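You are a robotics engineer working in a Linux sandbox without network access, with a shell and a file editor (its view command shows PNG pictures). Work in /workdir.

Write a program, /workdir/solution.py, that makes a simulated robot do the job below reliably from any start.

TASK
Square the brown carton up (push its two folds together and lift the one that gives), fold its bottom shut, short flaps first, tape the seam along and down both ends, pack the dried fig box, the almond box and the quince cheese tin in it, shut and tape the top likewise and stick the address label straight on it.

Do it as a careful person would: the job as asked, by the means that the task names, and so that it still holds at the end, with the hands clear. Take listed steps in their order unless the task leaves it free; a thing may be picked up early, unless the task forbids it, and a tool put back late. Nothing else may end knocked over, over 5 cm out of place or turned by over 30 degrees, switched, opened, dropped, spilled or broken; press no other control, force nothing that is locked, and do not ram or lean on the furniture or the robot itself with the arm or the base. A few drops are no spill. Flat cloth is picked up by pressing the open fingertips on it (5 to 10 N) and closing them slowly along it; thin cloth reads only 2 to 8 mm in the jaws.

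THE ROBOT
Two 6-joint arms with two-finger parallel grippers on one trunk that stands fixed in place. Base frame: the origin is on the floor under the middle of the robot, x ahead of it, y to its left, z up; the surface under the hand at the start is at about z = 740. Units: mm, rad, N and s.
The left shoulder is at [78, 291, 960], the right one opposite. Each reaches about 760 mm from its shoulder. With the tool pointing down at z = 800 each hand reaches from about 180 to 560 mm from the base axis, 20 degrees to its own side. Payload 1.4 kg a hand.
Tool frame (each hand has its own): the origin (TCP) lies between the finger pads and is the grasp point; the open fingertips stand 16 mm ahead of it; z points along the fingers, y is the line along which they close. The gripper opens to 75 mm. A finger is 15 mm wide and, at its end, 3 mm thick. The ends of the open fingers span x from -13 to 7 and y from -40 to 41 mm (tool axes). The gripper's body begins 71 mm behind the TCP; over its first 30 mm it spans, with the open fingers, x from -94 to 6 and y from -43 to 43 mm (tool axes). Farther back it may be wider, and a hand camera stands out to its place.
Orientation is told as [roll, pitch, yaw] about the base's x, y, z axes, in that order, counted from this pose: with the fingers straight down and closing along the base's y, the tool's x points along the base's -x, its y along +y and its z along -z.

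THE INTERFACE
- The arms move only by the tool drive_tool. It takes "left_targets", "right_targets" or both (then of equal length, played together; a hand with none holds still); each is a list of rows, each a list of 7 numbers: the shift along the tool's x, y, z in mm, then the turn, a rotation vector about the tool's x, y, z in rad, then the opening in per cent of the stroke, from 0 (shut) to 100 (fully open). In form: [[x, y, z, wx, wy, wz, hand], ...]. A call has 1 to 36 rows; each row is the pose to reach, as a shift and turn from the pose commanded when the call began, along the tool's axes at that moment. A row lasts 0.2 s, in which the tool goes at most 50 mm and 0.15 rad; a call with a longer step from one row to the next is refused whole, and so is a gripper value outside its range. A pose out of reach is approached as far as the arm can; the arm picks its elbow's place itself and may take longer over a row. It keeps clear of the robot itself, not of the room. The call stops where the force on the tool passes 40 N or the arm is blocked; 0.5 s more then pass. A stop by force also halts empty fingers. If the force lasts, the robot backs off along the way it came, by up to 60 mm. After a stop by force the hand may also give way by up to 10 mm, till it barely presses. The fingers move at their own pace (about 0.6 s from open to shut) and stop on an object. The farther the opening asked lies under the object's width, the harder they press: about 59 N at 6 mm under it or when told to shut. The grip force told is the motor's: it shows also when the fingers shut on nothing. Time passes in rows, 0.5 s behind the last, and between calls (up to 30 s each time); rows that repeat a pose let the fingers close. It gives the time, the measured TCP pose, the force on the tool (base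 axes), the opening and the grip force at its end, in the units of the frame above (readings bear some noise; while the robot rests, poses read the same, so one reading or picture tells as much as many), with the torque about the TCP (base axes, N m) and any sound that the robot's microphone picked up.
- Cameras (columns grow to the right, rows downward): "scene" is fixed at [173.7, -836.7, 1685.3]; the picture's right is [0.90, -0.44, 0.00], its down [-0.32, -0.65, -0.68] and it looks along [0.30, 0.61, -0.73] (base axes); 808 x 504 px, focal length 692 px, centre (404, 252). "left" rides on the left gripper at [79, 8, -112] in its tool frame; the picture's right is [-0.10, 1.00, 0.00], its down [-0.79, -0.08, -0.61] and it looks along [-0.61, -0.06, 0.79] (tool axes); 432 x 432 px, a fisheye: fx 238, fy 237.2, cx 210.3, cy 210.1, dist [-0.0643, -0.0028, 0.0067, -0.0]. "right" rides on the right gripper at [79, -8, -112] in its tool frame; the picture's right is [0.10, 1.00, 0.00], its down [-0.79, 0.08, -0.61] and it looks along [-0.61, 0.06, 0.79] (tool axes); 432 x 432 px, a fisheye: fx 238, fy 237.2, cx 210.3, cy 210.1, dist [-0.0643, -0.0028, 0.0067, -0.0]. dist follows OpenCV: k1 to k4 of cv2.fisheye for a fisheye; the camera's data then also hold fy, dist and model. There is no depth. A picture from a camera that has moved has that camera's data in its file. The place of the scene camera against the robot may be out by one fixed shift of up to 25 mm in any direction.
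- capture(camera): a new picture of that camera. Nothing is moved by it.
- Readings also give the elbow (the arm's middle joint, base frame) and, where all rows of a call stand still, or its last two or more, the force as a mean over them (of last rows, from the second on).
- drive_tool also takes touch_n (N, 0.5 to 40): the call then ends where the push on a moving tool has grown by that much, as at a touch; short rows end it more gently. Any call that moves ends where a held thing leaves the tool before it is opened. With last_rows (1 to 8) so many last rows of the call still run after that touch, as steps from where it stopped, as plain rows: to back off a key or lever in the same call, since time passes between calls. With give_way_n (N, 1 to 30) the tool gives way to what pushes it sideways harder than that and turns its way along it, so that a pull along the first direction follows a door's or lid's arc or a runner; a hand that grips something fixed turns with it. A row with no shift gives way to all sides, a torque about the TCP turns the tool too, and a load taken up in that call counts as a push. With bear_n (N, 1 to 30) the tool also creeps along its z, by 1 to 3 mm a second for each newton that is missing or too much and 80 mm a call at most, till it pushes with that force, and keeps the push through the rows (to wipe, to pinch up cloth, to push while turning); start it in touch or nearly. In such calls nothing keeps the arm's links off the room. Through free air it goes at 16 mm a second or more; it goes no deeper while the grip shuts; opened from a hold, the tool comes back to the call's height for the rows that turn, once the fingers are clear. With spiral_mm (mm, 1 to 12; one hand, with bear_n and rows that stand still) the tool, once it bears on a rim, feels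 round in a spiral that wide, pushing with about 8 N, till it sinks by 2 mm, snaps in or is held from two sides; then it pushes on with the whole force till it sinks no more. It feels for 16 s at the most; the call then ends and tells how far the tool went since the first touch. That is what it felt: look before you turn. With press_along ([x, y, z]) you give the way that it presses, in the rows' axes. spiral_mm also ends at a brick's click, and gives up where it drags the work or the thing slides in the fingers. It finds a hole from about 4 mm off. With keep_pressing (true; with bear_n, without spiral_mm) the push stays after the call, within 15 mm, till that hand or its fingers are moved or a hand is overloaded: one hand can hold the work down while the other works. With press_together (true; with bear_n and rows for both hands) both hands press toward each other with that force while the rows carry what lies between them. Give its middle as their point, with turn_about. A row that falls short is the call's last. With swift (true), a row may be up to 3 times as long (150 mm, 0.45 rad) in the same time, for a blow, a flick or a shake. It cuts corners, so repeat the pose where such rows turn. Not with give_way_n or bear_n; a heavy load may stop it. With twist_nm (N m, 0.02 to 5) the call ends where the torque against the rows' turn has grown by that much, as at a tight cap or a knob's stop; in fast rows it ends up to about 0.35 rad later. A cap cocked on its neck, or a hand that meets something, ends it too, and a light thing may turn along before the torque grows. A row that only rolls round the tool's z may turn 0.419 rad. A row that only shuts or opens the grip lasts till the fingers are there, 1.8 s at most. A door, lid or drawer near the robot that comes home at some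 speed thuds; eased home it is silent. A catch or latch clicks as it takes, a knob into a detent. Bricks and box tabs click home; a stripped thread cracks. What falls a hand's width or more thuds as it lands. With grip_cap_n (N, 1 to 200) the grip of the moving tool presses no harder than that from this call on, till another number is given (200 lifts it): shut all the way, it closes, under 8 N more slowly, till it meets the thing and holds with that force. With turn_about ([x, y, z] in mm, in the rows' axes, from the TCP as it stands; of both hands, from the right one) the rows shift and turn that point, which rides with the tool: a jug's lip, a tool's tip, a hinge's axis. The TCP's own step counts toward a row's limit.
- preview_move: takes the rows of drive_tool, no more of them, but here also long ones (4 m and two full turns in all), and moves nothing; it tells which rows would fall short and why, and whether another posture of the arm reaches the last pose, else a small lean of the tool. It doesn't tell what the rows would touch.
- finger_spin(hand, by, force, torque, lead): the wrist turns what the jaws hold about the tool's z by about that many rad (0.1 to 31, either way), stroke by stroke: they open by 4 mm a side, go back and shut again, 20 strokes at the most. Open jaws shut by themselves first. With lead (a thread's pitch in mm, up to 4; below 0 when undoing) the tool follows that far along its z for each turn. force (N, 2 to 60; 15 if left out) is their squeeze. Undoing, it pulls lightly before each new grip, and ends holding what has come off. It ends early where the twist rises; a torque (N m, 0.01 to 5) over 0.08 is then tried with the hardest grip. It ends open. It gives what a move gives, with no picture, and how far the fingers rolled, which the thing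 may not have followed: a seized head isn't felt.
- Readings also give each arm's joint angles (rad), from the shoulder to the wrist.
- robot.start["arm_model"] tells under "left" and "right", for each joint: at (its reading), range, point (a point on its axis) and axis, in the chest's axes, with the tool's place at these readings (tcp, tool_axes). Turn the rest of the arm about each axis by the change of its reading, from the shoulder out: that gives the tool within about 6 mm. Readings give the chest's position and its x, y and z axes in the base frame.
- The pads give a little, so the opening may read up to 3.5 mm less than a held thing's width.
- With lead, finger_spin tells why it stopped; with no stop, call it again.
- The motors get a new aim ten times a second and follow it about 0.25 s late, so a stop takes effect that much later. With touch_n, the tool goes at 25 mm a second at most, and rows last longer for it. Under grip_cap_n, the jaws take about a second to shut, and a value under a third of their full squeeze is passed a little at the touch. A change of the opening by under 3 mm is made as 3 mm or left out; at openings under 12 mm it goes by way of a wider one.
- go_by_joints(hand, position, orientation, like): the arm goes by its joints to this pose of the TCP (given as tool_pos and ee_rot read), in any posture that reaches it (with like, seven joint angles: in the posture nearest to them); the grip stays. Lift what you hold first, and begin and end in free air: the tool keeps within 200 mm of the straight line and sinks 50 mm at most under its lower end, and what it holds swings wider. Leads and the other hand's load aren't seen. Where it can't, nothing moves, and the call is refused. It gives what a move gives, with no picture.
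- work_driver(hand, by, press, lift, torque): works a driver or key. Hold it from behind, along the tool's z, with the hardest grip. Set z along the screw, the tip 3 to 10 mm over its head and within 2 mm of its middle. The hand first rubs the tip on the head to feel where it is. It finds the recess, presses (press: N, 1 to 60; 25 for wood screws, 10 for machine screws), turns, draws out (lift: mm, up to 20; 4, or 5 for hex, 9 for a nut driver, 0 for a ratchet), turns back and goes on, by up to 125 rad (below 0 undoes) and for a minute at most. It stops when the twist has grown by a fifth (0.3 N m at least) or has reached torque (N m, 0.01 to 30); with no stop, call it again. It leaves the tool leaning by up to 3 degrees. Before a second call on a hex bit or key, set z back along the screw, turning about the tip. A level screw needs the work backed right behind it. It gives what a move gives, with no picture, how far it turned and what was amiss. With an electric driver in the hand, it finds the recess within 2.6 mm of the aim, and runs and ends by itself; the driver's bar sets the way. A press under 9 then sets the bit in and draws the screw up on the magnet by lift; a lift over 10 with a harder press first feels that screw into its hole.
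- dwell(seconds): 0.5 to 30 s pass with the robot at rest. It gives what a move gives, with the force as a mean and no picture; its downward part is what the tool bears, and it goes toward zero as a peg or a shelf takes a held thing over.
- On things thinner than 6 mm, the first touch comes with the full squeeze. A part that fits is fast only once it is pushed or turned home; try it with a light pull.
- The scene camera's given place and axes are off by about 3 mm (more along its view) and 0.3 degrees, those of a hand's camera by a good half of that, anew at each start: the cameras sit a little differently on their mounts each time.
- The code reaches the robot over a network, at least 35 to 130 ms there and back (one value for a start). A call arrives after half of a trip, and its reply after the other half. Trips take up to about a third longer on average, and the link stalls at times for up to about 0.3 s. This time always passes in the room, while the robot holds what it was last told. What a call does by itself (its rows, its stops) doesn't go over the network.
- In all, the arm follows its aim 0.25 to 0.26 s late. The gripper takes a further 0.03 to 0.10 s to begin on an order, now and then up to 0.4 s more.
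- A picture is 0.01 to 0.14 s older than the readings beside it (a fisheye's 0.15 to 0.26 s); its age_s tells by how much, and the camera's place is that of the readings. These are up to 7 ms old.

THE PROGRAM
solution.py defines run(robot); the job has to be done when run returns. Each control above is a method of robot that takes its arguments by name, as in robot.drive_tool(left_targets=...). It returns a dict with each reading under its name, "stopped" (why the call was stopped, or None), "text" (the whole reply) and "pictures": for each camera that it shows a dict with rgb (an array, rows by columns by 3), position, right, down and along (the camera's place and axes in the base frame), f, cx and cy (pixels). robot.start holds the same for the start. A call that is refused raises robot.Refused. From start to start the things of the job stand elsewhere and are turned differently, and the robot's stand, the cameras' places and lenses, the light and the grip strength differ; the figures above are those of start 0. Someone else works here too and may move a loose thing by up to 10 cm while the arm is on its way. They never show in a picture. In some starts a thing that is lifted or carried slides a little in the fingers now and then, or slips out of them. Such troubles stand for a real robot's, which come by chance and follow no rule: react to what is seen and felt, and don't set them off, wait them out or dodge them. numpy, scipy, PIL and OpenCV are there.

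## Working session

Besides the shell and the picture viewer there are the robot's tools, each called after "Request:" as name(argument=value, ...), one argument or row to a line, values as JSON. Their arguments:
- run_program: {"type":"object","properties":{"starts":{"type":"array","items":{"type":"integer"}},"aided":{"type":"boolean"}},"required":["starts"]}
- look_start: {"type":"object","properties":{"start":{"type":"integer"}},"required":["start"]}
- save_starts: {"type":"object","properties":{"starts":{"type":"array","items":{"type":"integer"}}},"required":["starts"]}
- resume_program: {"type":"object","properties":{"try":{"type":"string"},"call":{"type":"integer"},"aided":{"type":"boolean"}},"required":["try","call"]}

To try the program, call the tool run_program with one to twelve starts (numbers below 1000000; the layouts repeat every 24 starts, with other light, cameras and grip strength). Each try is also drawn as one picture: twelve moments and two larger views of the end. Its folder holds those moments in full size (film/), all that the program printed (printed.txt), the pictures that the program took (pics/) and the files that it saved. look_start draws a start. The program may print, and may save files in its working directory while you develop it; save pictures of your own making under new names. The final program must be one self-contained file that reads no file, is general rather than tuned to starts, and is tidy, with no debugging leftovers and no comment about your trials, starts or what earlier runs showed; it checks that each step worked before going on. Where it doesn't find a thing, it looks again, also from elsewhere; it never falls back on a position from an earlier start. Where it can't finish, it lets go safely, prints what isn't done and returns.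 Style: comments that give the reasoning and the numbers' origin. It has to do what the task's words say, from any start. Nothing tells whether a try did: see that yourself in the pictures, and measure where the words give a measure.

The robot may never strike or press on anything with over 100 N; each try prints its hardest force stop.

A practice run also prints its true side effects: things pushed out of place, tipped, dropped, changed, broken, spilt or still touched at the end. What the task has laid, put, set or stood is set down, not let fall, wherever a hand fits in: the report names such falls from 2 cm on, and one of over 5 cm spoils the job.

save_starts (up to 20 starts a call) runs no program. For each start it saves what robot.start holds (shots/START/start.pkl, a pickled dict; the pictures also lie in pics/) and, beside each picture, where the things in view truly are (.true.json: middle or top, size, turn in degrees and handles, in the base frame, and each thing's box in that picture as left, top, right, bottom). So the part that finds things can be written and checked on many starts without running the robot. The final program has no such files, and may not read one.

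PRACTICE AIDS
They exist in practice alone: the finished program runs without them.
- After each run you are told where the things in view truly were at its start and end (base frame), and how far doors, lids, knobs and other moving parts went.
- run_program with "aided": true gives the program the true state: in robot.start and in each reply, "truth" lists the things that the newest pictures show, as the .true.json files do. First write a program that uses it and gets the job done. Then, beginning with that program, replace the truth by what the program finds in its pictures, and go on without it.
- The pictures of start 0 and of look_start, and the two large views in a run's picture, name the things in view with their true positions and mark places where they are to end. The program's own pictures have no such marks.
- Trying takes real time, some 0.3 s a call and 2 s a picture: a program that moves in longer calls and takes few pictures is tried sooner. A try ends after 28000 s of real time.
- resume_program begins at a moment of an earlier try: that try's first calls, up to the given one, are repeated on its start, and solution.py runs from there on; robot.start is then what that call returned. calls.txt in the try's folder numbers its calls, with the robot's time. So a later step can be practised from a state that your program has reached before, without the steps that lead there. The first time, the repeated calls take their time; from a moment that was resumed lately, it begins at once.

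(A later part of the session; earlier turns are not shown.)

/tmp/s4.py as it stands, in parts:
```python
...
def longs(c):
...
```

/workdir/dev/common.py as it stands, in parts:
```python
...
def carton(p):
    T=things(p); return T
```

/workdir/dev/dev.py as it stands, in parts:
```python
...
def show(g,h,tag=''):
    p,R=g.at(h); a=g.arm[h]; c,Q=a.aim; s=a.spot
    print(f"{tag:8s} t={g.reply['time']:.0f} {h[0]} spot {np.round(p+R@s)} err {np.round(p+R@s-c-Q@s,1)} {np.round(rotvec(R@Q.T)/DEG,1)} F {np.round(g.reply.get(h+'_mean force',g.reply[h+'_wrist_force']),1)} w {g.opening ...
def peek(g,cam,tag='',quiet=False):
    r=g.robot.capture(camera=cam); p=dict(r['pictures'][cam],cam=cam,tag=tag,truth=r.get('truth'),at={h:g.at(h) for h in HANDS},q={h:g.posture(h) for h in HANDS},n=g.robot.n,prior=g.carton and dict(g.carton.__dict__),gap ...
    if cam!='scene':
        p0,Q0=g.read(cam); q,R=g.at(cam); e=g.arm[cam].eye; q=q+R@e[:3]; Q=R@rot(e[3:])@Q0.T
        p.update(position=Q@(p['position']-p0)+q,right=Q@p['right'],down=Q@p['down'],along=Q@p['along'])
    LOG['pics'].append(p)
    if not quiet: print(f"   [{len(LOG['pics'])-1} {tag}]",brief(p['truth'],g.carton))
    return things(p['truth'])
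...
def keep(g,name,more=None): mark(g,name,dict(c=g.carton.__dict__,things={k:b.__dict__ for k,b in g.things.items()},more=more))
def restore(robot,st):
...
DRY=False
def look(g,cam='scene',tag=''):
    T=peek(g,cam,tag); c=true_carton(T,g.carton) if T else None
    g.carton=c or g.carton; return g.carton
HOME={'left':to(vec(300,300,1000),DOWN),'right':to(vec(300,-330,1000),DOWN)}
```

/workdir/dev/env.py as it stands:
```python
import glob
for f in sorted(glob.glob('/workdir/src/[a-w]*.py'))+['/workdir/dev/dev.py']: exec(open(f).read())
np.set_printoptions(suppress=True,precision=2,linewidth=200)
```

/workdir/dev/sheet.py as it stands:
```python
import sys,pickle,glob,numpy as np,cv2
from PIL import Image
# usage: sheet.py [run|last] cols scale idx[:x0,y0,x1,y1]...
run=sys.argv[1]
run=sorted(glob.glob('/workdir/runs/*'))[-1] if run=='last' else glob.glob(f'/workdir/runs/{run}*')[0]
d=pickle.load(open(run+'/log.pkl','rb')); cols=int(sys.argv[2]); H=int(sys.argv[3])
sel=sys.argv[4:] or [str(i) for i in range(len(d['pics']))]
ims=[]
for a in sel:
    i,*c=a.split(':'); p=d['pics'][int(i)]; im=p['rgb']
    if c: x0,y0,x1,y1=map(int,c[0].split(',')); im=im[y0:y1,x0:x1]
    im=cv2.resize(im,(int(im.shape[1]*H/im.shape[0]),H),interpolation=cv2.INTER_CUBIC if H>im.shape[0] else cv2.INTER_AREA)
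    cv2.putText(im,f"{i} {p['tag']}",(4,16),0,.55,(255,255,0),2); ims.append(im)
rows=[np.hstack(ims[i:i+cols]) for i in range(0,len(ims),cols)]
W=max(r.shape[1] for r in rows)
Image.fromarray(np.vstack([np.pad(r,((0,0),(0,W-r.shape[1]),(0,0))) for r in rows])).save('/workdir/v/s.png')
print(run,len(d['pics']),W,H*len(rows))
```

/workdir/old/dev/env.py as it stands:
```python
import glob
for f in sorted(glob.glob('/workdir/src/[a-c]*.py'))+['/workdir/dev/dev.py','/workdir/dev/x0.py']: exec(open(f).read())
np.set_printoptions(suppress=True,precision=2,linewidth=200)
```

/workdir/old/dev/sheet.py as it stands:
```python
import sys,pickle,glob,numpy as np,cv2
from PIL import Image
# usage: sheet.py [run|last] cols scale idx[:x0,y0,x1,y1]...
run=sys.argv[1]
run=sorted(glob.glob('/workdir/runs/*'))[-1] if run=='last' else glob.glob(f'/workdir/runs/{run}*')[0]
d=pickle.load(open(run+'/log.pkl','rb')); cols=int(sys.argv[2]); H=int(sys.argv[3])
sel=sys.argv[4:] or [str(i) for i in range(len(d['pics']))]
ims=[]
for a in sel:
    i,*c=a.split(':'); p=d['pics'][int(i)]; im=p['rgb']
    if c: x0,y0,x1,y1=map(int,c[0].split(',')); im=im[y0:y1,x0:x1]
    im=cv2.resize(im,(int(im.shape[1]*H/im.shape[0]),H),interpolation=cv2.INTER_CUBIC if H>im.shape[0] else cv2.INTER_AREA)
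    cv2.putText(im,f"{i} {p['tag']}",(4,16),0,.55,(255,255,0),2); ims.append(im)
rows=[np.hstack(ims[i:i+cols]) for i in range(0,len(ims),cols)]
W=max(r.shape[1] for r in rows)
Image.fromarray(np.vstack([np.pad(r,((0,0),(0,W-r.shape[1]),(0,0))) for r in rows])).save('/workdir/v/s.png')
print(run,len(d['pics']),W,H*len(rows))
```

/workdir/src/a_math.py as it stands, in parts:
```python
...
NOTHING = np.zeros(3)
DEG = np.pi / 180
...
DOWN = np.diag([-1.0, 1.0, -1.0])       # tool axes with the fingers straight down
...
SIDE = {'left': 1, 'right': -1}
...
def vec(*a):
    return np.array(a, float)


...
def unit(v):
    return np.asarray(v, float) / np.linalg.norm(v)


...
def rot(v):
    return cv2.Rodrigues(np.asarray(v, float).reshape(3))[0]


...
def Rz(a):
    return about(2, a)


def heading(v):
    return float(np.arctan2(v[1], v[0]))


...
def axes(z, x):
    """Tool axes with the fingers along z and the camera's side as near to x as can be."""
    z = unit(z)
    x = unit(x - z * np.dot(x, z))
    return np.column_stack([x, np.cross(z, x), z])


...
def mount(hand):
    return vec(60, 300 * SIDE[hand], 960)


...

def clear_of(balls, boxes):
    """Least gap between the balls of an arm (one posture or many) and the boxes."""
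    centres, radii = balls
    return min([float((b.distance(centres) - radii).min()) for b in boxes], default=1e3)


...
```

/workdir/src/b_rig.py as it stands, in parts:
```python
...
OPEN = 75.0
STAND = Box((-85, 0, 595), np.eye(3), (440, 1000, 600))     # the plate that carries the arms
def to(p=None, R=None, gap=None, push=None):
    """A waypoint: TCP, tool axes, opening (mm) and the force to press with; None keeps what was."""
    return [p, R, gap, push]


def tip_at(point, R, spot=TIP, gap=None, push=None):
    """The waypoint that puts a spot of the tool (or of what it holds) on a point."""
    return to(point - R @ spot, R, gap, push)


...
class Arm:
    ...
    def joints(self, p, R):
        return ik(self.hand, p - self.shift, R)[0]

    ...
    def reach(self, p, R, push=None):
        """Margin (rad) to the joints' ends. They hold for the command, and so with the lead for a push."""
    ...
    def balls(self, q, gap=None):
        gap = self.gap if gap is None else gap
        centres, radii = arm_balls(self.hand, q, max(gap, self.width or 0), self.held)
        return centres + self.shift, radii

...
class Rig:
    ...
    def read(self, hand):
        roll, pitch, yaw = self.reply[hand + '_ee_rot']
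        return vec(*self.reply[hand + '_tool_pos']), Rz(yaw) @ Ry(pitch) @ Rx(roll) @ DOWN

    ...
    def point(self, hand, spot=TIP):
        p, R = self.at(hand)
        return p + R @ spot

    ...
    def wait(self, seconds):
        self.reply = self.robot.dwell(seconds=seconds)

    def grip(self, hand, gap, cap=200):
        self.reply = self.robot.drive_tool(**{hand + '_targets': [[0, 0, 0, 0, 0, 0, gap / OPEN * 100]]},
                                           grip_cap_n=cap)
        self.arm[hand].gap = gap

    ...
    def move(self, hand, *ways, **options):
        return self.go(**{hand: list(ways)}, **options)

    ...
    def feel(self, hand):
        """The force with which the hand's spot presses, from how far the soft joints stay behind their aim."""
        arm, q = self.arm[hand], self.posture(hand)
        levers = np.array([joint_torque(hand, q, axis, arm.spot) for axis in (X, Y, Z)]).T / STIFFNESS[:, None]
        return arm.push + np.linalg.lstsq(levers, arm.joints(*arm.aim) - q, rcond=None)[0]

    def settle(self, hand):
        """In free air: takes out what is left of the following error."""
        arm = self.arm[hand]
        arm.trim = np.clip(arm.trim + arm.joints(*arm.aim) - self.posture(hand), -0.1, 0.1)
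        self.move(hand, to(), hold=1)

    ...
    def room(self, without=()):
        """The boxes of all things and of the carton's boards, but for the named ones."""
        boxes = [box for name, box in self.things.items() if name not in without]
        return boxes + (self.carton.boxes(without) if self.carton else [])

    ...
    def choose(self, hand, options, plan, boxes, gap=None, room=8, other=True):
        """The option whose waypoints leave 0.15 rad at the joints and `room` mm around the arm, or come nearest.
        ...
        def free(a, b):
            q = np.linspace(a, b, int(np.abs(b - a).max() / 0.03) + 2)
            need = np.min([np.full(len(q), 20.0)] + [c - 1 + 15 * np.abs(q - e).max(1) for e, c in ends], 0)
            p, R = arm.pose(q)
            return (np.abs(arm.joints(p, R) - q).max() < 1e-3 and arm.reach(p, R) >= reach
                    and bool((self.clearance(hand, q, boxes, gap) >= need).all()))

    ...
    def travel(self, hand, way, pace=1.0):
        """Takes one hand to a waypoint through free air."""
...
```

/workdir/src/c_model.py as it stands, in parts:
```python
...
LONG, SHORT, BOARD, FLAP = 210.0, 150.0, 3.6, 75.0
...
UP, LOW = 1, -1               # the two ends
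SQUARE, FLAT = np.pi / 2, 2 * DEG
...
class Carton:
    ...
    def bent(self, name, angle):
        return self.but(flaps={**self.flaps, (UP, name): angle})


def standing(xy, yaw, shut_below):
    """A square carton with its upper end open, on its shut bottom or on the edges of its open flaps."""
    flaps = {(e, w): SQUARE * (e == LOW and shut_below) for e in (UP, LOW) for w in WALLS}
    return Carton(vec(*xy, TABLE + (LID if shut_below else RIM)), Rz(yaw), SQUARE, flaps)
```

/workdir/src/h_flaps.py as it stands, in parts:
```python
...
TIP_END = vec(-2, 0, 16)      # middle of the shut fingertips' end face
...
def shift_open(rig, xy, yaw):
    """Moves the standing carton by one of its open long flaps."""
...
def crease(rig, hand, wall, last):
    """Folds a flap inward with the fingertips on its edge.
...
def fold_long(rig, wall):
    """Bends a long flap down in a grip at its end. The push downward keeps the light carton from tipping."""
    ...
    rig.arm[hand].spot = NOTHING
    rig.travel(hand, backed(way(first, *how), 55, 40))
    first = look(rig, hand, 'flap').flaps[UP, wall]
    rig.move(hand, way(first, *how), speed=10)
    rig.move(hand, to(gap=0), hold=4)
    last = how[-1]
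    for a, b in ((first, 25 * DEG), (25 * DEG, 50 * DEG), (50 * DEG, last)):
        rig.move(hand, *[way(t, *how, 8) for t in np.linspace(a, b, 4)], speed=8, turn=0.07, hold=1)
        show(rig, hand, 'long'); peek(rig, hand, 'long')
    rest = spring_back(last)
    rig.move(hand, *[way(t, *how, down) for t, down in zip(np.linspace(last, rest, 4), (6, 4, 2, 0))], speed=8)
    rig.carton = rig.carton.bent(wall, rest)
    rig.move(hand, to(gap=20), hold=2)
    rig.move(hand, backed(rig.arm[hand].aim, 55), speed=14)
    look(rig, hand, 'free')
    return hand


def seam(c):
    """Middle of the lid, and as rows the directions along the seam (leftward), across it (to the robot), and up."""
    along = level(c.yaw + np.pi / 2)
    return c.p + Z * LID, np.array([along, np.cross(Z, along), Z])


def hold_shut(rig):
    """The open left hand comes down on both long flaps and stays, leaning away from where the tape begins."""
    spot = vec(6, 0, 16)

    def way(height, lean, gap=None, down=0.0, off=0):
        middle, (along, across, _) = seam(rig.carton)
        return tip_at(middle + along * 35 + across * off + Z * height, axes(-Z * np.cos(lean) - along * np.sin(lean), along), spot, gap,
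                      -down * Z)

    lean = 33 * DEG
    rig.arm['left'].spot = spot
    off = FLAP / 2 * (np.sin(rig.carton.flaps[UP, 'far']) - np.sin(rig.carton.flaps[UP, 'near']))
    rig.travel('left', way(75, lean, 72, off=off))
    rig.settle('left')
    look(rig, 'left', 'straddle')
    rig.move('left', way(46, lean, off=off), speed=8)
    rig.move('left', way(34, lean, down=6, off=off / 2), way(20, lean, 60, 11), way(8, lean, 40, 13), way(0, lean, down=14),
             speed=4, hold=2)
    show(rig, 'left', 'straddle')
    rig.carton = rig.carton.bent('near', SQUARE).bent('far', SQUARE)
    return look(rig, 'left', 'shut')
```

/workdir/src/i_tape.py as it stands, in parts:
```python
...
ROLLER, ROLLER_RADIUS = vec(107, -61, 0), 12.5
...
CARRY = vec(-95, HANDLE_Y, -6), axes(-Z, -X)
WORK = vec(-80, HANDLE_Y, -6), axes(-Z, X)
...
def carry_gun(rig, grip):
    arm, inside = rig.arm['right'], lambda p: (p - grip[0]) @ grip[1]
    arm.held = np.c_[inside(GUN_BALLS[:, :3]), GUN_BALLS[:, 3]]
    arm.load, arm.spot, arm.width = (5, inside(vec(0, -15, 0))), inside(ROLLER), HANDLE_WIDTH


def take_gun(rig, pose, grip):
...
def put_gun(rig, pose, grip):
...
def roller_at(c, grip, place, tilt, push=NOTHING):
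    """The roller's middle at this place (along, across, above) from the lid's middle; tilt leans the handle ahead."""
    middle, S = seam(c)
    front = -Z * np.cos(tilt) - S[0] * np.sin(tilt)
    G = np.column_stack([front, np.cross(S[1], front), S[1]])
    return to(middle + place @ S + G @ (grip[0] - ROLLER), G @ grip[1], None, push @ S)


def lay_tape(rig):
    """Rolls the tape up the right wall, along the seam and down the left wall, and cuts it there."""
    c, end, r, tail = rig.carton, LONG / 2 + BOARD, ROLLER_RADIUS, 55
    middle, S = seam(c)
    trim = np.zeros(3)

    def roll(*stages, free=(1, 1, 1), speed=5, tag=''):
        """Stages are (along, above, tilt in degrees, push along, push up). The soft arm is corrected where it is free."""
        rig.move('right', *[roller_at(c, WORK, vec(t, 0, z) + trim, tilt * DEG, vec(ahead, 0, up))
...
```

```bash
cd /workdir && python3 - <<'E'
s=open('src/i_tape.py').read()
i=s.index('def lay_tape')
s=s[:i]+'''def hold_beside(rig, path):
    """The shut left hand presses on the near long flap, out of the way of the right arm along this path."""
    right = rig.arm['right']
    sweep = Balls(*right.balls(right.joints(np.array([w[0] for w in path]), np.array([w[1] for w in path]))))
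    middle, (along, across, _) = seam(rig.carton)

    def way(at, back, aside, roll, height=0.0, down=0.0):
        return tip_at(middle + along * at + across * 52 + Z * height, rot(vec(aside, back, 0)) @ Rz(roll) @ DOWN,
                      TIP_END, 0, -down * Z)

    # The tips grip on the lid at leans of up to 32 degrees.
    options = [(np.hypot(back, aside) / 150 + abs(at) / 600, at, back * DEG, aside * DEG, roll * DEG)
               for at, back, aside, roll in product((-40, -15, 10, 35), (-24, -16, -8, 0), (-20, -10, 0, 10), (-40, 0, 40))]
    share, how = rig.choose('left', options, lambda *o: [way(*o, 25), way(*o, 0, 13)], [sweep], 0, room=35, other=False)
    print('beside', round(share, 2), how[0], np.round(vec(*how[1:]) / DEG))
    rig.arm['left'].spot = TIP_END
    rig.travel('left', way(*how, 25))
    rig.settle('left')
    rig.move('left', way(*how, 0), speed=6)
    rig.move('left', way(*how, -2, 13), hold=1)
    show(rig, 'left', 'beside')


def lift_left(rig):
    rig.move('left', to(push=NOTHING), to(rig.arm['left'].aim[0] + 35 * Z), speed=10)
    rig.travel('left', to(vec(250, 400, 1000), Rz(30 * DEG) @ DOWN))


def lay_tape(rig):
    """Rolls the tape up the right wall, along the seam and down the left wall, and cuts it there."""
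    c, end, r, tail, steep = rig.carton, LONG / 2 + BOARD, ROLLER_RADIUS, 55, 86
    middle, S = seam(c)
    trim = np.zeros(3)

    def ways(*stages):
        return [roller_at(c, WORK, vec(t, 0, z) + trim, tilt * DEG, vec(ahead, 0, up)) for t, z, tilt, ahead, up in stages]

    def roll(*stages, free=(1, 1, 1), speed=5, tag=''):
        """Stages are (along, above, tilt in degrees, push along, push up). The soft arm is corrected where it is free."""
        rig.move('right', *ways(*stages), speed=speed, turn=0.06, hold=1)
        place = S @ (rig.point('right', rig.arm['right'].spot) - middle)
        error = place - vec(stages[-1][0], 0, stages[-1][1])
        print(f'{tag:6s} t={rig.reply["time"]:.0f} at {np.round(place,1)} err {np.round(error,1)} feel {np.round(S@rig.feel("right"),1)} trim {np.round(trim)}')
        trim[:] = np.clip(trim - 0.8 * error * free, -12, 12)
        return place

    wall, top = (0, 1, 1), (1, 1, 0)
    rig.travel('right', *ways((-end - r - 25, -tail, 0, 0, 0)))
    rig.settle('right')
    peek(rig, 'right', 'ready')
    roll((-end - r - 4, -tail, 0, 0, 0), tag='near')
    trim[0] = 0
    roll((-end - r + 2, -tail, 0, 0, 0), (-end - r + 9, -tail, 0, 5.5, 0), free=wall, tag='press')
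    roll((-end - r + 9, -30, 0, 5.5, 0.7), free=wall, tag='up')
    roll((-end - r + 8, -12, 0, 4.5, 0.7), free=wall, tag='up')
    ahead = roll((-end - r + 6, -4, 0, 2, 0.7), free=wall, tag='up')[0] + end + r
    for k in range(8):
        place = roll((-end - r + ahead + 4 * k, min(3 + 4 * k, r + 2), 0, 1.8, 0.3), free=(0, 1, 0), tag='edge')
        if place[0] - ahead > -end + 3 or (DRY and k == 4): break
    trim[2] = 0
    peek(rig, 'right', 'edge')
    roll((place[0] + 3, r, 0, 1.3, -2.5), free=top, tag='top')
    for t in (-end + 35, -end + 55, -end + 80):
        roll((t, r, 0, 1, -6), free=top, tag='top')
    lift_left(rig)
    for t, tilt, down in ((0, 18, 6), (35, 38, 5.5), (65, 58, 5), (end - 14, steep, 4.5)):
        roll((t, r, tilt, 1, -down), free=top, tag='top')
    peek(rig, 'scene', 'top')
    hold_beside(rig, ways((end - 14, r, steep, 0, 0), (end + r + 10, 0, steep, 0, 0), (end + r, -tail, steep, 0, 0),
                          (end + r + 25, -tail, steep, 0, 0)))
    peek(rig, 'scene', 'beside'); keep(rig, 'end', trim)
    height = roll((end - 8, r, steep, 1, -2.5), free=top, tag='top')[2]
    for k in range(8):
        place = roll((end - 2 + 5 * k, height - min(2 * k, 8), steep, 1, -2), free=(0, 1, 0), tag='edge')
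        if place[2] < height - 12 or (DRY and k == 4): break
    for z, push in ((-8, 0.5), (-22, 1.5), (-30, 4), (-tail, 4.5)):
        roll((end + r - 3 - push, z, steep, -push, -0.7), free=wall, tag='wall')
    peek(rig, 'scene', 'wall'); peek(rig, 'right', 'wall'); keep(rig, 'down', trim)
    roll((end + r, -tail, steep, 0, 0), (end + r + 25, -tail, steep, 0, 0), free=(0, 0, 0), tag='off')
    for z in (-20, 5, 30):
        roll((end + r + 25, z, steep, 0, 0), free=(0, 0, 0), tag='cut')
        if 'snap' in rig.reply.get('heard', ''):
            break
    peek(rig, 'scene', 'cut')
    lift_left(rig)
'''
open('src/i_tape.py','w').write(s)
s=open('src/a_math.py').read()
s=s.replace('''def clear_of(''','''class Balls:
    """The room that an arm takes up, as an obstacle."""

    def __init__(self, centres, radii):
        self.centres, self.radii = centres.reshape(-1, 3), np.broadcast_to(radii, centres.shape[:-1]).ravel()

    def distance(self, points):
        d2 = (points ** 2).sum(-1)[..., None] + (self.centres ** 2).sum(-1) - 2 * points @ self.centres.T
        return (np.sqrt(np.maximum(d2, 0)) - self.radii).min(-1)


def clear_of(''')
open('src/a_math.py','w').write(s)
s=open('src/h_flaps.py').read()
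s=s.replace("""        show(rig, hand, 'long'); peek(rig, hand, 'long')
    rest =""","""    show(rig, hand, 'long'); peek(rig, hand, 'long')
    rig.wait(15)
    rest =""")
open('src/h_flaps.py','w').write(s)
E
cat dev/y2.py; grep -n "heard" runs/051*/log.txt | head -3
cat > dev/y5.py <<'E'
def gun_truth(T):
    t=T['red tape gun']; R=Rz(t['yaw']*DEG); return vec(*t['centre'])+R@vec(36.5,8,0),R
def inhand(g,grip):
    T=peek(g,'right','held',True); t=T.get('red tape gun')
    if not t: return 0
    P,R=g.at('right'); c=(vec(*t['centre'])-P)@R-(vec(-36.5,-8,0)-grip[0])@grip[1]; h=(vec(*t['handles'][0])-P)@R-(vec(-130,-25,0)-grip[0])@grip[1]
    print('in hand: centre',np.round(c),'handle',np.round(h),t.get('tilt')); return abs(c[2])
def exp(robot,st):
    g=restore(robot,st)
    g.travel('left',HOME['left']); g.travel('right',HOME['right'])
    shift_open(g,vec(455,-130),5*DEG); g.travel('right',HOME['right'])
    fold_long(g,'far'); g.travel('left',HOME['left'])
    crease(g,'right','near',90*DEG); g.travel('right',HOME['right']); keep(g,'longs')
    hold_shut(g); keep(g,'shut')
    pose=(vec(514,-466,769)+Rz(10*DEG)@vec(36.5,8,0),Rz(10*DEG)); take_gun(g,pose,CARRY); inhand(g,CARRY)
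    R=Rz(62*DEG); pose2=(vec(450,-510,769)-R@vec(-105,-25,0),R); put_gun(g,pose2,CARRY)
    for k in range(3):
        T=peek(g,'right','put',True)
        if 'red tape gun' in T: print(pose2[0]); pose2=gun_truth(T); print(pose2[0],heading(pose2[1][:,0])/DEG)
        take_gun(g,pose2,WORK)
        if inhand(g,WORK)<10: break
        put_gun(g,pose2,WORK)
    keep(g,'gun',pose2)
    lay_tape(g); inhand(g,WORK); put_gun(g,pose2,WORK); keep(g,'taped',pose2)
    mid,S=seam(g.carton)
    g.travel('left',tip_at(mid+S[0]*190+Z*20,axes(-S[0]*.7-Z*.7,-Z),gap=75)); look(g,'left','left end')
    g.travel('left',tip_at(mid+S[1]*100+Z*120,axes(-S[1]*.6-Z*.7,S[1]),gap=75)); look(g,'left','top')
    g.travel('left',HOME['left'])
    g.travel('right',tip_at(mid-S[0]*190+Z*0,axes(S[0]*.6-Z*.7+X*.3,-Y),gap=75)); peek(g,'right','right end')
E
dev/B dev/y5.py 048 shorts 70
```

```text
def exp(robot,st):
    g=restore(robot,st); g.carton=standing((430,0),-8*DEG,False)
    leave_flap(g,'right'); look(g,'right','left it')
    for h,w,last,dw in (('right','right',13,0),('left','left',24,20)):
        crease(g,h,w,90*DEG); overbend(g,h,w,last,dw); g.travel(h,HOME[h])
    g.wait(15); look(g,'scene','later')
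    keep(g,'shorts')
    shift_open(g,vec(425,-50),10*DEG)
    g.travel('left',HOME['left'])
    h=fold_long(g,'far'); g.travel(h,HOME[h])
    crease(g,'right','near',91*DEG); g.travel('right',HOME['right'])
    keep(g,'longs')
    hold_shut(g); keep(g,'shut')
11:   >> #152 t=336 heard : rip
15:   >> #155 t=340 heard : snap
20:   >> #159 t=347 heard : rip
   !! t=1 apart 516 reach {'r': 0.08} obst {'r': 205}
shift [(1, ['near', 1], 'left'), (-125.0, ['far', -1], 'right')]
   !! t=18 apart 223 reach {'r': 0.08} obst {'r': 205}
long far [(1, 1, 80, 85, 70, 'left'), (-333.33, -1, 60, 70, 85, 'right')]
crease near right 1 [14. -6.] [1, 0]
   !! t=59 apart 358 reach {'r': 0.09} obst {'r': 211}
   !! t=73 apart 370 reach {'r': 0.08} obst {'r': 208}
== mark longs call 28 t=75
Traceback (most recent call last):
  File "/workdir/dev/fake.py", line 34, in <module>
    spy=ns['Spy'](Fake()); ns['exp'](spy,pickle.loads(ns['ST']) if ns['ST'] else None)
                           ~~~~~~~~~^^^^^^^^^^^^^^^^^^^^^^^^^^^^^^^^^^^^^^^^^^^^^^^^^^
  File "<string>", line 1118, in exp
  File "<string>", line 793, in hold_shut
  File "<string>", line 527, in travel
GiveUp: the left arm cannot reach [ 457.  -91. 1020.]resume 048_start6 call 77
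```

```bash
cd /workdir && python3 - <<'E'
s=open('src/h_flaps.py').read()
i=s.index('def hold_shut')
s=s[:i]+'''def hold_shut(rig):
    """The open left hand comes down on both long flaps and stays, leaning away from where the tape begins."""
    spot = vec(6, 0, 16)

    def way(at, lean, twist, height, gap=None, down=0.0, off=0.0):
        middle, (along, across, _) = seam(rig.carton)
        R = Rz(twist) @ axes(-Z * np.cos(lean) - along * np.sin(lean), along)
        return tip_at(middle + along * at + across * off + Z * height, R, spot, gap, -down * Z)

    options = [(abs(at - 50) / 200 + abs(lean - 30) / 40 + twist / 60, at, lean * DEG, twist * DEG)
               for at, lean, twist in product((35, 50, 65, 80), (26, 30, 33, 36), (0, 8, 16, 24))]
    rig.arm['left'].spot = spot
    share, how = rig.choose('left', options, lambda *o: [way(*o, 68), way(*o, 0, down=14)], [], 72)
    print('straddle', round(share, 2), how[0], np.round(vec(*how[1:]) / DEG))
    off = FLAP / 2 * (np.sin(rig.carton.flaps[UP, 'far']) - np.sin(rig.carton.flaps[UP, 'near']))
    rig.travel('left', way(*how, 68, 72, off=off))
    rig.settle('left')
    look(rig, 'left', 'straddle')
    rig.move('left', way(*how, 46, off=off), speed=8)
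    rig.move('left', way(*how, 34, down=6, off=off / 2), way(*how, 20, 60, 11), way(*how, 8, 40, 13),
             way(*how, 0, down=14), speed=4, hold=2)
    show(rig, 'left', 'straddle')
    rig.carton = rig.carton.bent('near', SQUARE).bent('far', SQUARE)
    return look(rig, 'left', 'shut')
'''
open('src/h_flaps.py','w').write(s)
E
cat > /tmp/s5.py <<'E'
exec(open('/tmp/s4.py').read().split('for shut in')[0])
spot = vec(6, 0, 16)
for shut in (False,True):
  for x in (425,445,465):
    for y,yaw in ((-80,10),(-100,5),(-100,12),(-120,5),(-120,12),(-140,8)):
      c=standing((x,y),yaw*DEG,shut).bent('left',SQUARE).bent('right',SQUARE); s=f'{shut} {x} {y} {yaw}:'+longs(c)
      def way(at, lean, twist, height, gap=None, down=0.0, off=0.0):
        middle, (along, across, _) = seam(c)
        R = Rz(twist) @ axes(-Z * np.cos(lean) - along * np.sin(lean), along)
        return tip_at(middle + along * at + across * off + Z * height, R, spot, gap, -down * Z)
      options = [(abs(at - 50) / 200 + abs(lean - 30) / 40 + twist / 60, at, lean * DEG, twist * DEG) for at, lean, twist in product((35, 50, 65, 80), (26, 30, 33, 36), (0, 8, 16, 24))]
      g.arm['left'].spot=spot; sh,how=g.choose('left', options, lambda *o: [way(*o, 68), way(*o, 0, down=14)], [], 72,other=False)
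      carry_gun(g,WORK); W=ways(c,86,WORK); m=[A.reach(w[0],w[1],w[3]) for w in W]; q=A.joints(np.array([w[0] for w in W]),np.array([w[1] for w in W])); B=A.balls(q,22)
      st=(STAND.distance(B[0])-B[1])[...,-9:].min()
      print(s,f' tape m {min(m):.2f}@{np.argmin(m)} stand {st:.0f}  straddle {sh:.1f}',how[0],np.round(vec(*how[1:])/DEG),flush=True)
E
python3 /tmp/s5.py
```

```text
False 425 -80 10: l 1.0 70 r -333.3 85  tape m 0.20@9 stand 23  straddle 1.0 50 [30.  0.]
False 425 -100 5: l 1.0 70 r -333.3 85  tape m 0.16@9 stand 45  straddle 1.0 50 [33.  0.]
False 425 -100 12: l 1.0 70 r -333.3 85  tape m 0.23@9 stand 14  straddle 1.0 50 [30.  0.]
False 425 -120 5: l 1.0 70 r -333.3 85  tape m 0.17@9 stand 44  straddle 1.0 50 [36.  0.]
False 425 -120 12: l 1.0 70 r -333.3 85  tape m 0.24@9 stand 14  straddle 1.0 50 [33.  0.]
False 425 -140 8: l 1.0 70 r -333.3 85  tape m 0.21@9 stand 29  straddle 1.0 50 [36.  0.]
False 445 -80 10: l 1.0 70 r -333.3 85  tape m 0.23@9 stand 38  straddle 1.0 50 [30.  0.]
False 445 -100 5: l 1.0 70 r -333.3 85  tape m 0.19@9 stand 61  straddle 1.0 50 [36.  0.]
False 445 -100 12: l 1.0 70 r -333.3 85  tape m 0.26@9 stand 29  straddle 1.0 50 [33.  0.]
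False 445 -120 5: l 1.0 70 r -333.3 85  tape m 0.21@9 stand 60  straddle 1.0 65 [36.  0.]
False 445 -120 12: l 1.0 70 r -333.3 85  tape m 0.28@9 stand 28  straddle 1.0 50 [36.  0.]
False 445 -140 8: l 1.0 70 r -333.3 85  tape m 0.25@9 stand 45  straddle 1.0 80 [36.  0.]
False 465 -80 10: l 1.0 70 r -333.3 85  tape m 0.27@9 stand 54  straddle 1.0 50 [36.  0.]
False 465 -100 5: l 1.0 70 r -333.3 85  tape m 0.19@6 stand 77  straddle 1.0 80 [36.  0.]
False 465 -100 12: l 1.0 70 r -333.3 85  tape m 0.30@9 stand 44  straddle 1.0 50 [36.  0.]
False 465 -120 5: l 1.0 70 r -333.3 85  tape m 0.24@9 stand 77  straddle 1.0 80 [36.  8.]
False 465 -120 12: l 1.0 70 r -333.3 85  tape m 0.31@9 stand 43  straddle 1.0 65 [36.  0.]
False 465 -140 8: l 1.0 70 r -333.3 85  tape m 0.29@9 stand 61  straddle 1.0 80 [36.  8.]
True 425 -80 10: l 1.0 70 r -333.3 85  tape m 0.20@9 stand 4  straddle 1.0 50 [30.  0.]
True 425 -100 5: l 1.0 70 r -5.3 60  tape m 0.16@9 stand 23  straddle 1.0 50 [30.  0.]
True 425 -100 12: l 1.0 70 r -333.3 85  tape m 0.23@9 stand -4  straddle 1.0 50 [30.  0.]
True 425 -120 5: l 1.0 70 r -333.3 85  tape m 0.17@9 stand 25  straddle 1.0 50 [30.  0.]
True 425 -120 12: l 1.0 70 r -333.3 85  tape m 0.24@9 stand -4  straddle 1.0 50 [30.  0.]
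True 425 -140 8: l 1.0 70 r -333.3 85  tape m 0.21@9 stand 14  straddle 1.0 50 [30.  0.]
True 445 -80 10: l 1.0 70 r -333.3 85  tape m 0.23@9 stand 17  straddle 1.0 50 [30.  0.]
True 445 -100 5: l 1.0 70 r -333.3 85  tape m 0.19@9 stand 38  straddle 1.0 50 [30.  0.]
True 445 -100 12: l 1.0 70 r -333.3 85  tape m 0.26@9 stand 13  straddle 1.0 50 [30.  0.]
True 445 -120 5: l 1.0 70 r -333.3 85  tape m 0.21@9 stand 40  straddle 1.0 50 [30.  0.]
True 445 -120 12: l 1.0 70 r -333.3 85  tape m 0.28@9 stand 13  straddle 1.0 50 [30.  0.]
True 445 -140 8: l 1.0 70 r -333.3 85  tape m 0.25@9 stand 30  straddle 1.0 50 [30.  0.]
True 465 -80 10: l 1.0 70 r -333.3 85  tape m 0.24@6 stand 31  straddle 1.0 50 [30.  0.]
True 465 -100 5: l 1.0 70 r -333.3 85  tape m 0.08@6 stand 29  straddle 1.0 50 [30.  0.]
True 465 -100 12: l 1.0 70 r -333.3 85  tape m 0.30@9 stand 27  straddle 1.0 50 [30.  0.]
True 465 -120 5: l 1.0 70 r -333.3 85  tape m 0.24@9 stand 54  straddle 1.0 50 [33.  0.]
True 465 -120 12: l 1.0 70 r -333.3 85  tape m 0.31@9 stand 28  straddle 1.0 50 [30.  0.]
True 465 -140 8: l 1.0 70 r -333.3 85  tape m 0.29@9 stand 44  straddle 1.0 50 [33.  0.]
```

```bash
cd /workdir && sed -i 's/vec(455,-130),5\*DEG/vec(442,-88),8*DEG/' dev/y5.py && sed -i "s/^HOME=.*/HOME={'left':to(vec(300,300,1000),DOWN),'right':to(vec(320,-330,1000),DOWN)}/" dev/dev.py && dev/B dev/y5.py 048 shorts 90 | grep -v "^top\|^edge\|^up\|^wall"
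```

```text
   !! t=1 apart 516 reach {'r': 0.07} obst {'r': 202}
shift [(1, ['near', 1], 'left'), (-125.0, ['far', -1], 'right')]
   !! t=17 apart 259 reach {'r': 0.07} obst {'r': 202}
long far [(1, 1, 80, 85, 70, 'left'), (-333.33, -1, 60, 70, 85, 'right')]
crease near right 1 [14. -6.] [1, 0]
   !! t=57 apart 315 reach {'r': 0.08} obst {'r': 210}
   !! t=72 apart 329 reach {'r': 0.07} obst {'r': 204}
== mark longs call 28 t=74
straddle 1 50 [30.  0.]
== mark shut call 32 t=84
   !! t=84 apart 193 reach {'r': 0.08} obst {'r': 19}
   !! t=87 apart 284 reach {'r': 0.29} obst {'r': -30}
   !! t=89 apart 284 reach {'r': 0.46} obst {'r': -30}
   !! t=95 apart 286 reach {'r': 0.49} obst {'r': 9}
   !! t=99 apart 288 reach {'r': 0.4} obst {'r': -31}
   !! t=109 apart 317 reach {'r': 0.45} obst {'r': -30}
   !! t=111 apart 317 reach {'r': 0.54} obst {'r': -30}
   !! t=112 apart 313 reach {'r': 0.49} obst {'r': 9}
== mark gun call 48 t=114
near   t=123 at [-125.2   -4.6  -50.3] err [-0.1 -4.6  4.7] feel [-0.1  1.2  0.3] trim [0. 0. 0.]
press  t=125 at [-56.9   6.3 -46.2] err [55.2  6.3  8.8] feel [-0.5  1.   0.3] trim [ 0.  4. -4.]
beside 0.97 10 [-24. -20.   0.]
== mark end call 72 t=177
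== mark down call 82 t=190
off    t=193 at [138.3  -5.5 -51.7] err [-7.8 -5.5  3.3] feel [ 1.9  1.2 -2.7] trim [ -2.  -7. -10.]
cut    t=195 at [137.9  -5.3 -10.5] err [-8.2 -5.3  9.5] feel [ 1.7  1.1 -2.9] trim [ -2.  -7. -10.]
cut    t=197 at [138.3  -5.5  15.5] err [-7.8 -5.5 10.5] feel [ 1.6  1.1 -2.9] trim [ -2.  -7. -10.]
cut    t=199 at [139.1  -5.9  42.9] err [-7.  -5.9 12.9] feel [ 1.4  0.9 -2.9] trim [ -2.  -7. -10.]
   !! t=216 apart 533 reach {'r': 0.51} obst {'r': 9}
   !! t=221 apart 533 reach {'r': 0.41} obst {'r': -31}
== mark taped call 95 t=222
Traceback (most recent call last):
  File "/workdir/dev/fake.py", line 34, in <module>
    spy=ns['Spy'](Fake()); ns['exp'](spy,pickle.loads(ns['ST']) if ns['ST'] else None)
                           ~~~~~~~~~^^^^^^^^^^^^^^^^^^^^^^^^^^^^^^^^^^^^^^^^^^^^^^^^^^
  File "<string>", line 1134, in exp
  File "<string>", line 527, in travel
GiveUp: the left arm cannot reach [ 332. -103. 1060.]resume 048_start6 call 77
```

```bash
cd /workdir && sed -i "s/^HOME=.*/HOME={'left':to(vec(300,300,985),DOWN),'right':to(vec(320,-330,985),DOWN)}/" dev/dev.py && sed -i "s/tip_at(mid+S\[1\]\*100+Z\*120,axes(-S\[1\]\*.6-Z\*.7,S\[1\]),gap=75)/tip_at(mid+S[1]*60+S[0]*60+Z*70,axes(-S[1]*.5-S[0]*.4-Z*.7,Z),gap=75)/" dev/y5.py && dev/B dev/y5.py 048 shorts 8 | grep -v "^top\|^edge\|^up\|^wall"
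```

```text
== mark taped call 95 t=223
Traceback (most recent call last):
  File "/workdir/dev/fake.py", line 34, in <module>
    spy=ns['Spy'](Fake()); ns['exp'](spy,pickle.loads(ns['ST']) if ns['ST'] else None)
                           ~~~~~~~~~^^^^^^^^^^^^^^^^^^^^^^^^^^^^^^^^^^^^^^^^^^^^^^^^^^
  File "<string>", line 1134, in exp
  File "<string>", line 527, in travel
GiveUp: the left arm cannot reach [ 366.  -32. 1011.]resume 048_start6 call 77
```

```bash
cd /workdir && cat >> src/b_rig.py <<'E'


def view(rig, hand, target, side, distance, gap=OPEN):
    """Takes the hand to where its camera sees the target, from as near to this side and distance as the arm allows."""
    # The fingers fill the lower half of the picture, so the target is put 20 degrees above its middle.
    eye, sight = vec(79, 8 * SIDE[hand], -112), vec(-np.sin(18 * DEG), 0, np.cos(18 * DEG))
    wish = axes(-unit(side), Z + 0.3 * unit(mount(hand) - target) * vec(1, 1, 0))

    def plan(a, b, roll, scale):
        ray = wish @ rot(vec(a, b, 0)) @ Rz(roll)
        R = ray @ axes(sight, X).T
        return [to(target - ray[:, 2] * distance * scale - R @ eye, R, gap)]

    options = [(np.hypot(a, b) / 120 + abs(roll) / 900 + abs(scale - 1), a * DEG, b * DEG, roll * DEG, scale)
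               for a, b, roll, scale in product(range(-45, 46, 15), range(-45, 46, 15), range(-180, 180, 45), (1, 0.8, 1.2))]
    rig.travel(hand, *plan(*rig.choose(hand, options, plan, rig.room(), gap, room=25)[1]))
    rig.wait(0.5)
E
python3 - <<'E'
s=open('/workdir/dev/y5.py').read()
i=s.index("    g.travel('left',tip_at(mid+S[0]*190")
s=s[:i]+'''    view(g,'left',mid+S[0]*108-Z*20,S[0]+.6*Z,250); look(g,'left','left end')
    view(g,'left',mid,S[1]*.5+Z,280); look(g,'left','top')
    g.travel('left',HOME['left'])
    view(g,'right',mid-S[0]*108-Z*20,-S[0]+.6*Z,250); peek(g,'right','right end')
'''
open('/workdir/dev/y5.py','w').write(s)
E
time dev/B dev/y5.py 048 shorts 5
```

```text
cut    t=196 at [138.5  -5.6  15.6] err [-7.6 -5.6 10.6] feel [ 1.9  0.5 -2.9] trim [  1. -11. -11.]
cut    t=198 at [139.1  -5.9  42.9] err [-7.  -5.9 12.9] feel [ 1.7  0.4 -2.9] trim [  1. -11. -11.]
   !! t=217 apart 533 reach {'r': 0.51} obst {'r': 9}
   !! t=221 apart 533 reach {'r': 0.41} obst {'r': -31}
== mark taped call 95 t=223resume 048_start6 call 77

real	0m5.264s
user	0m5.247s
sys	0m0.216s
```

Request:
resume_program(
  try="048_start6",
  call=77,
  aided=true,
)

```text
start 6: the program ran to its end; ended at 435 s after 130 calls; force stops 0; side effects: parcel gun is still touched; picture: runs/052_start6/film.png
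truly, at the start (base frame, mm): dried fig box middle [353.0, 113.0, 758.0], turned -84.0 degrees; brown carton inside top [440.0, -55.0, 818.0], turned -90.0 degrees; almond box middle [417.0, 288.0, 757.0], turned -80.0 degrees; quince cheese tin middle [385.0, -385.0, 762.0], turned -90.0 degrees; address label middle [595.0, 200.0, 815.0], turned -90.0 degrees; brown carton back bottom flap middle [396.0, -205.0, 751.0], turned to 0.0 degrees (shut 90.0, open 0.0); brown carton right bottom flap middle [400.0, -235.0, 744.0], turned to -0.0 degrees (shut 90.0, open 0.0); brown carton back wall middle [490.0, -205.0, 751.0], turned to 178.0 degrees (shut 90.0, open 0.0); brown carton front bottom flap middle [396.0, -55.0, 742.0], turned to 0.0 degrees (shut 90.0, open 0.0); brown carton right wall middle [490.0, -235.0, 744.0], turned to 2.0 degrees (shut 90.0, open 0.0); brown carton left bottom flap middle [400.0, -25.0, 748.0], turned to 0.0 degrees (shut 90.0, open 0.0); brown carton left wall middle [490.0, -25.0, 748.0], turned to 2.0 degrees (shut 90.0, open 0.0); brown carton back top flap middle [584.0, -205.0, 751.0], turned to 0.0 degrees (shut 90.0, open 0.0); brown carton right top flap middle [580.0, -235.0, 744.0], turned to -0.0 degrees (shut 90.0, open 0.0); label feeder middle [621.0, 200.0, 777.0], turned -90.0 degrees; brown carton front top flap middle [584.0, -55.0, 742.0], turned to 0.0 degrees (shut 90.0, open 0.0)
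truly, at the end (base frame, mm): brown carton middle [361.0, -96.0, 871.0], turned -82.0 degrees; dried fig box middle [418.0, 396.0, 758.0], turned 10.0 degrees; brown carton inside top [437.0, -86.0, 921.0], turned -82.0 degrees; almond box middle [417.0, 288.0, 757.0], turned -80.0 degrees; quince cheese tin middle [385.0, -386.0, 762.0], turned -91.0 degrees; address label middle [595.0, 200.0, 815.0], turned -90.0 degrees; red tape gun middle [290.0, 136.0, 975.0], turned -116.0 degrees; brown carton left bottom flap middle [427.0, -21.0, 923.0], turned to 90.0 degrees (shut 90.0, open 0.0); brown carton left wall middle [423.0, 17.0, 871.0], turned to 87.4 degrees (shut 90.0, open 0.0); brown carton back bottom flap middle [476.0, -87.0, 927.0], turned to 90.0 degrees (shut 90.0, open 0.0); brown carton front bottom flap middle [399.0, -91.0, 927.0], turned to 90.3 degrees (shut 90.0, open 0.0); brown carton right bottom flap middle [449.0, -157.0, 923.0], turned to 90.5 degrees (shut 90.0, open 0.0); brown carton back wall middle [514.0, -82.0, 871.0], turned to 92.6 degrees (shut 90.0, open 0.0); brown carton left top flap middle [423.0, 17.0, 782.0], turned to 0.0 degrees (shut 90.0, open 0.0); brown carton right wall middle [453.0, -195.0, 871.0], turned to 87.4 degrees (shut 90.0, open 0.0); brown carton front top flap middle [362.0, -96.0, 778.0], turned to 0.6 degrees (shut 90.0, open 0.0)
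truly, parts that move: brown carton back bottom flap turns from 90 (shut) to 0 (open) degrees: 0 at the start, -6.2 to 90.3 on the way, 90 at the end; brown carton right bottom flap turns from 90 (shut) to 0 (open) degrees: -0 at the start, -0 to 167.8 on the way, 90.5 at the end; brown carton back wall turns from 90 (shut) to 0 (open) degrees: 178 at the start, 92.2 to 178 on the way, 92.6 at the end; brown carton front bottom flap turns from 90 (shut) to 0 (open) degrees: 0 at the start, -0.3 to 90.3 on the way, 90.3 at the end; brown carton right wall turns from 90 (shut) to 0 (open) degrees: 2 at the start, 2 to 87.8 on the way, 87.4 at the end; brown carton left bottom flap turns from 90 (shut) to 0 (open) degrees: 0 at the start, 0 to 148.4 on the way, 90 at the end; brown carton left wall turns from 90 (shut) to 0 (open) degrees: 2 at the start, 2 to 87.8 on the way, 87.4 at the end; brown carton back top flap turns from 90 (shut) to 0 (open) degrees: 0 at the start, -0.2 to 2 on the way, 1.9 at the end
```

```bash
cd /workdir && dev/L 170
```

```text
shift [(1, ['near', 1], 'left'), (-125.0, ['far', -1], 'right')]
   [0 flap] c=[439  14 871] yaw -12.9 skew 87 UP n-0 l93 f-6 r91 LOW n0 l0 f1 r?
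   [1 shifted] c=[439 -86 871] yaw 8.4 skew 87 UP n-0 l90 f-6 r91 LOW n0 l0 f? r-0
long far [(1, 1, 80, 85, 70, 'left'), (-333.33, -1, 60, 70, 85, 'right')]
   [2 flap] c=[440 -86 871] yaw 8.4 skew 87 UP n-0 l90 f-6 r91 LOW n? l0 f1 r-0
long     t=231 l spot [449.  -2. 942.] err [ 0.9  0.3 -5.2] [ 0.4  0.6 -0.1] F [0.3 0.5 8.9] w 2.6
   [3 long] c=[438 -86 871] yaw 8.1 skew 88 UP n-0 l90 f71 r91 LOW n? l0 f1 r-0
   [4 free] c=[439 -87 871] yaw 8.0 skew 87 UP n-0 l90 f38 r91 LOW n0 l0 f2 r?
crease near right 1 [14. -6.] [1, 0]
   [5 edge] c=[438 -87 871] yaw 8.0 skew 87 UP n-0 l90 f38 r91 LOW n0 l0 f? r-0
creased  t=270 r spot [434. -82. 932.] err [-2.7  1.2  3.7] [0.6 0.6 0.2] F [ 2.5  1.4 10.4] w 0.0
   [6 creased] c=[439 -86 871] yaw 7.9 skew 87 UP n90 l90 f38 r91 LOW n-0 l0 f2 r?
   [7 free] c=[440 -87 871] yaw 8.1 skew 87 UP n47 l90 f38 r91 LOW n-0 l0 f? r-0
== mark longs call 113 t=276
straddle 1 50 [30.  0.]
   [8 straddle] c=[440 -87 871] yaw 8.1 skew 87 UP n47 l90 f38 r91 LOW n-0 l0 f? r-0
straddle t=286 l spot [426. -32. 924.] err [-6.9  5.7 -5.2] [1.5 1.3 0.2] F [ 1.5 -1.  14. ] w 39.0
   [9 shut] c=[436 -86 871] yaw 8.4 skew 87 UP n90 l90 f90 r91 LOW n2 l0 f? r-0
== mark shut call 119 t=286
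in hand: centre [-1.  0.  4.] handle [-0.  1.  3.] 1
[ 477.22 -405.55  769.  ]
[ 482.07 -397.02  769.  ] 62.0
in hand: centre [-1. -2. -0.] handle [-1. -3. -1.] 1
== mark gun call 138 t=319
   [13 ready] c=[436 -86 871] yaw 8.6 skew 87 UP n90 l90 f90 r91 LOW n2 l0 f? r?
near   t=329 at [-126.6   -2.6  -52.7] err [-1.5 -2.6  2.3] feel [0.  0.9 0.3] trim [0. 0. 0.]
press  t=331 at [-112.4   -0.4  -53.1] err [-0.3 -0.4  1.9] feel [ 5.5  0.1 -0.2] trim [ 0.  2. -2.]
   >> #145 t=333 heard : rip
up     t=333 at [-112.1    1.4  -32.8] err [-0.   1.4 -2.8] feel [5.3 1.7 1.6] trim [ 0.  2. -3.]
up     t=334 at [-111.5   -1.2  -10.1] err [ 1.6 -1.2  1.9] feel [4.2 0.9 1. ] trim [ 0.  1. -1.]
up     t=336 at [-112.7   -2.    -0.9] err [ 2.4 -2.   3.1] feel [1.7 1.1 0.7] trim [ 0.  2. -3.]
edge   t=337 at [-114.3   -0.1    0.4] err [-1.6 -0.1 -2.6] feel [1.5 2.2 1.3] trim [ 0.  4. -5.]
edge   t=338 at [-109.1   -3.    11.2] err [-0.4 -3.   4.2] feel [ 1.8  0.8 -0.3] trim [ 0.  4. -5.]
edge   t=339 at [-96.7  -2.   18. ] err [ 7.9 -2.   7. ] feel [ 1.   1.4 -0.1] trim [ 0.  6. -5.]
   [14 edge] c=[436 -86 871] yaw 8.6 skew 87 UP n90 l90 f90 r91 LOW n2 l0 f? r?
top    t=341 at [-85.8   5.4  17.8] err [7.9 5.4 5.3] feel [ 0.5  0.5 -2.7] trim [0. 8. 0.]
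   >> #153 t=343 heard : rip
top    t=343 at [-76.8  -0.2  16.3] err [-3.2 -0.2  3.8] feel [ 0.5  1.4 -5.5] trim [-6.  4.  0.]
   >> #154 t=344 heard : rip
top    t=344 at [-55.3  -0.2  16.5] err [-1.7 -0.2  4. ] feel [ 0.5  0.8 -5.8] trim [-4.  4.  0.]
   >> #155 t=346 heard : rip
top    t=346 at [-28.9   0.5  16.6] err [-0.3  0.5  4.1] feel [ 0.8  1.1 -5.8] trim [-2.  4.  0.]
   >> #159 t=359 heard : rip, rip
top    t=359 at [ 0.9 -0.3 15.4] err [ 0.9 -0.3  2.9] feel [ 1.1  1.7 -5.7] trim [-2.  4.  0.]
   >> #160 t=364 heard : rip, rip
top    t=364 at [32.8  2.8 12.8] err [-2.2  2.8  0.3] feel [ 1.   0.4 -5.9] trim [-3.  4.  0.]
   >> #161 t=369 heard : rip, rip
top    t=369 at [63.5  2.2 10.5] err [-1.5  2.2 -2. ] feel [ 1.3  0.5 -4.6] trim [-1.  2.  0.]
   >> #162 t=374 heard : rip
top    t=374 at [94.4 -0.8  9. ] err [-0.2 -0.8 -3.5] feel [ 1.1  0.4 -4. ] trim [-0. -0.  0.]
   [15 top] c=[436 -86 871] yaw 8.6 skew 87 UP n90 l90 f90 r91 LOW n1 l0 f? r?
beside 0.82 35 [-24. -20.   0.]
beside   t=385 l spot [379. -56. 927.] err [0.2 2.8 0.8] [0.6 0.6 0.5] F [-1.1 -0.2 17.2] w 0.0
   [16 beside] c=[436 -86 871] yaw 8.6 skew 87 UP n90 l90 f90 r90 LOW n1 l0 f? r?
== mark end call 168 t=385
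top    t=387 at [102.4   0.7   9.9] err [ 1.8  0.7 -2.6] feel [ 1.   0.2 -2.1] trim [0. 0. 0.]
edge   t=388 at [107.3  -0.9   9.4] err [ 0.7 -0.9 -0.5] feel [ 0.9  0.2 -1.8] trim [-1. -0.  0.]
edge   t=389 at [113.5  -1.    8.9] err [ 1.9 -1.   1. ] feel [ 0.7  0.2 -1.9] trim [-1.  1.  0.]
edge   t=390 at [120.    0.1   2.1] err [ 3.4  0.1 -3.9] feel [ 0.3  0.1 -1.6] trim [-1.  1.  0.]
edge   t=392 at [124.1  -0.2  -3. ] err [ 2.5 -0.2 -6.9] feel [ 0.7  0.3 -1.1] trim [-1.  1.  0.]
   >> #174 t=393 heard : rip
wall   t=393 at [122.8  -3.9  -6.3] err [ 5.2 -3.9  1.7] feel [-1.4  0.7 -1. ] trim [-1.  1.  0.]
wall   t=395 at [121.8  -0.6 -21.2] err [ 5.2 -0.6  0.8] feel [-2.6  0.6 -1.3] trim [-1.  5. -1.]
   >> #176 t=396 heard : rip
wall   t=396 at [119.3   0.6 -26.5] err [5.2 0.6 3.5] feel [-5.3  0.3 -1.7] trim [-1.  5. -2.]
   >> #177 t=398 heard : rip
wall   t=398 at [118.8   1.  -51.9] err [5.2 1.  3.1] feel [-5.6  0.4 -1.7] trim [-1.  5. -5.]
   [17 wall] c=[438 -89 871] yaw 7.9 skew 87 UP n90 l90 f90 r90 LOW n1 l0 f? r?
   [18 wall] c=[438 -89 871] yaw 7.9 skew 87 UP n90 l90 f90 r90 LOW n1 l0 f? r?
== mark down call 179 t=398
off    t=401 at [142.3   4.  -53.4] err [-3.8  4.   1.6] feel [ 0.3  0.1 -0.9] trim [-1.  4. -7.]
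cut    t=403 at [141.3   4.3 -27. ] err [-4.8  4.3 -7. ] feel [ 0.9  0.5 -0.7] trim [-1.  4. -7.]
cut    t=405 at [140.1   5.2  -3.2] err [-6.   5.2 -8.2] feel [ 1.1  0.5 -0.7] trim [-1.  4. -7.]
cut    t=407 at [140.5   4.4  22.4] err [-5.6  4.4 -7.6] feel [ 0.9  0.5 -0.5] trim [-1.  4. -7.]
   [19 cut] c=[438 -89 871] yaw 7.8 skew 87 UP n90 l90 f90 r90 LOW n1 l0 f? r?
in hand: centre [4. 4. 0.] handle [ 4.  7. -3.] 89
   >> #190 t=417 heard : snap
== mark taped call 194 t=421
   >> #195 t=423 the left upper arm leant on something, up to 11 N : 
   [21 left end] c=[438 -89 871] yaw 7.9 skew 87 UP n90 l90 f90 r90 LOW n1 l0 f? r?
   >> #198 t=425 the left upper arm leant on something, up to 6 N : 
   >> #199 t=426 the left upper arm leant on something, up to 4 N : 
   >> #200 t=427 the right forearm leant on something, up to 4 N : 
   >> #201 t=428 the right forearm leant on something, up to 4 N : 
   [22 top] c=[438 -89 871] yaw 7.9 skew 87 UP n90 l90 f90 r90 LOW n1 l0 f? r?
   >> #203 t=431 the left upper arm leant on something, up to 11 N : 
   >> #204 t=432 the left upper arm leant on something, up to 6 N : 
   >> #205 t=434 the left upper arm leant on something, up to 5 N : 
   [23 right end] c=[438 -89 871] yaw 7.9 skew 87 UP n90 l90 f90 r90 LOW n1 l0 f? r?
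```

```bash
cd /workdir && python3 dev/sheet.py last 3 420 15:250,130,600,400 17:250,130,600,400 19:250,130,600,400 18 20 21 22 23; sed -n '/^18[5-9]\|^19[0-4]/p' runs/052_start6/calls.txt | cut -c1-200
```

```text
/workdir/runs/052_start6 24 1632 1260
185 409.7 s drive_tool
186 413.2 s drive_tool
187 413.3 s capture
188 415.0 s drive_tool
189 415.8 s drive_tool
190 416.7 s drive_tool
191 417.5 s drive_tool
192 418.4 s drive_tool
193 419.8 s drive_tool
194 421.2 s drive_tool
```

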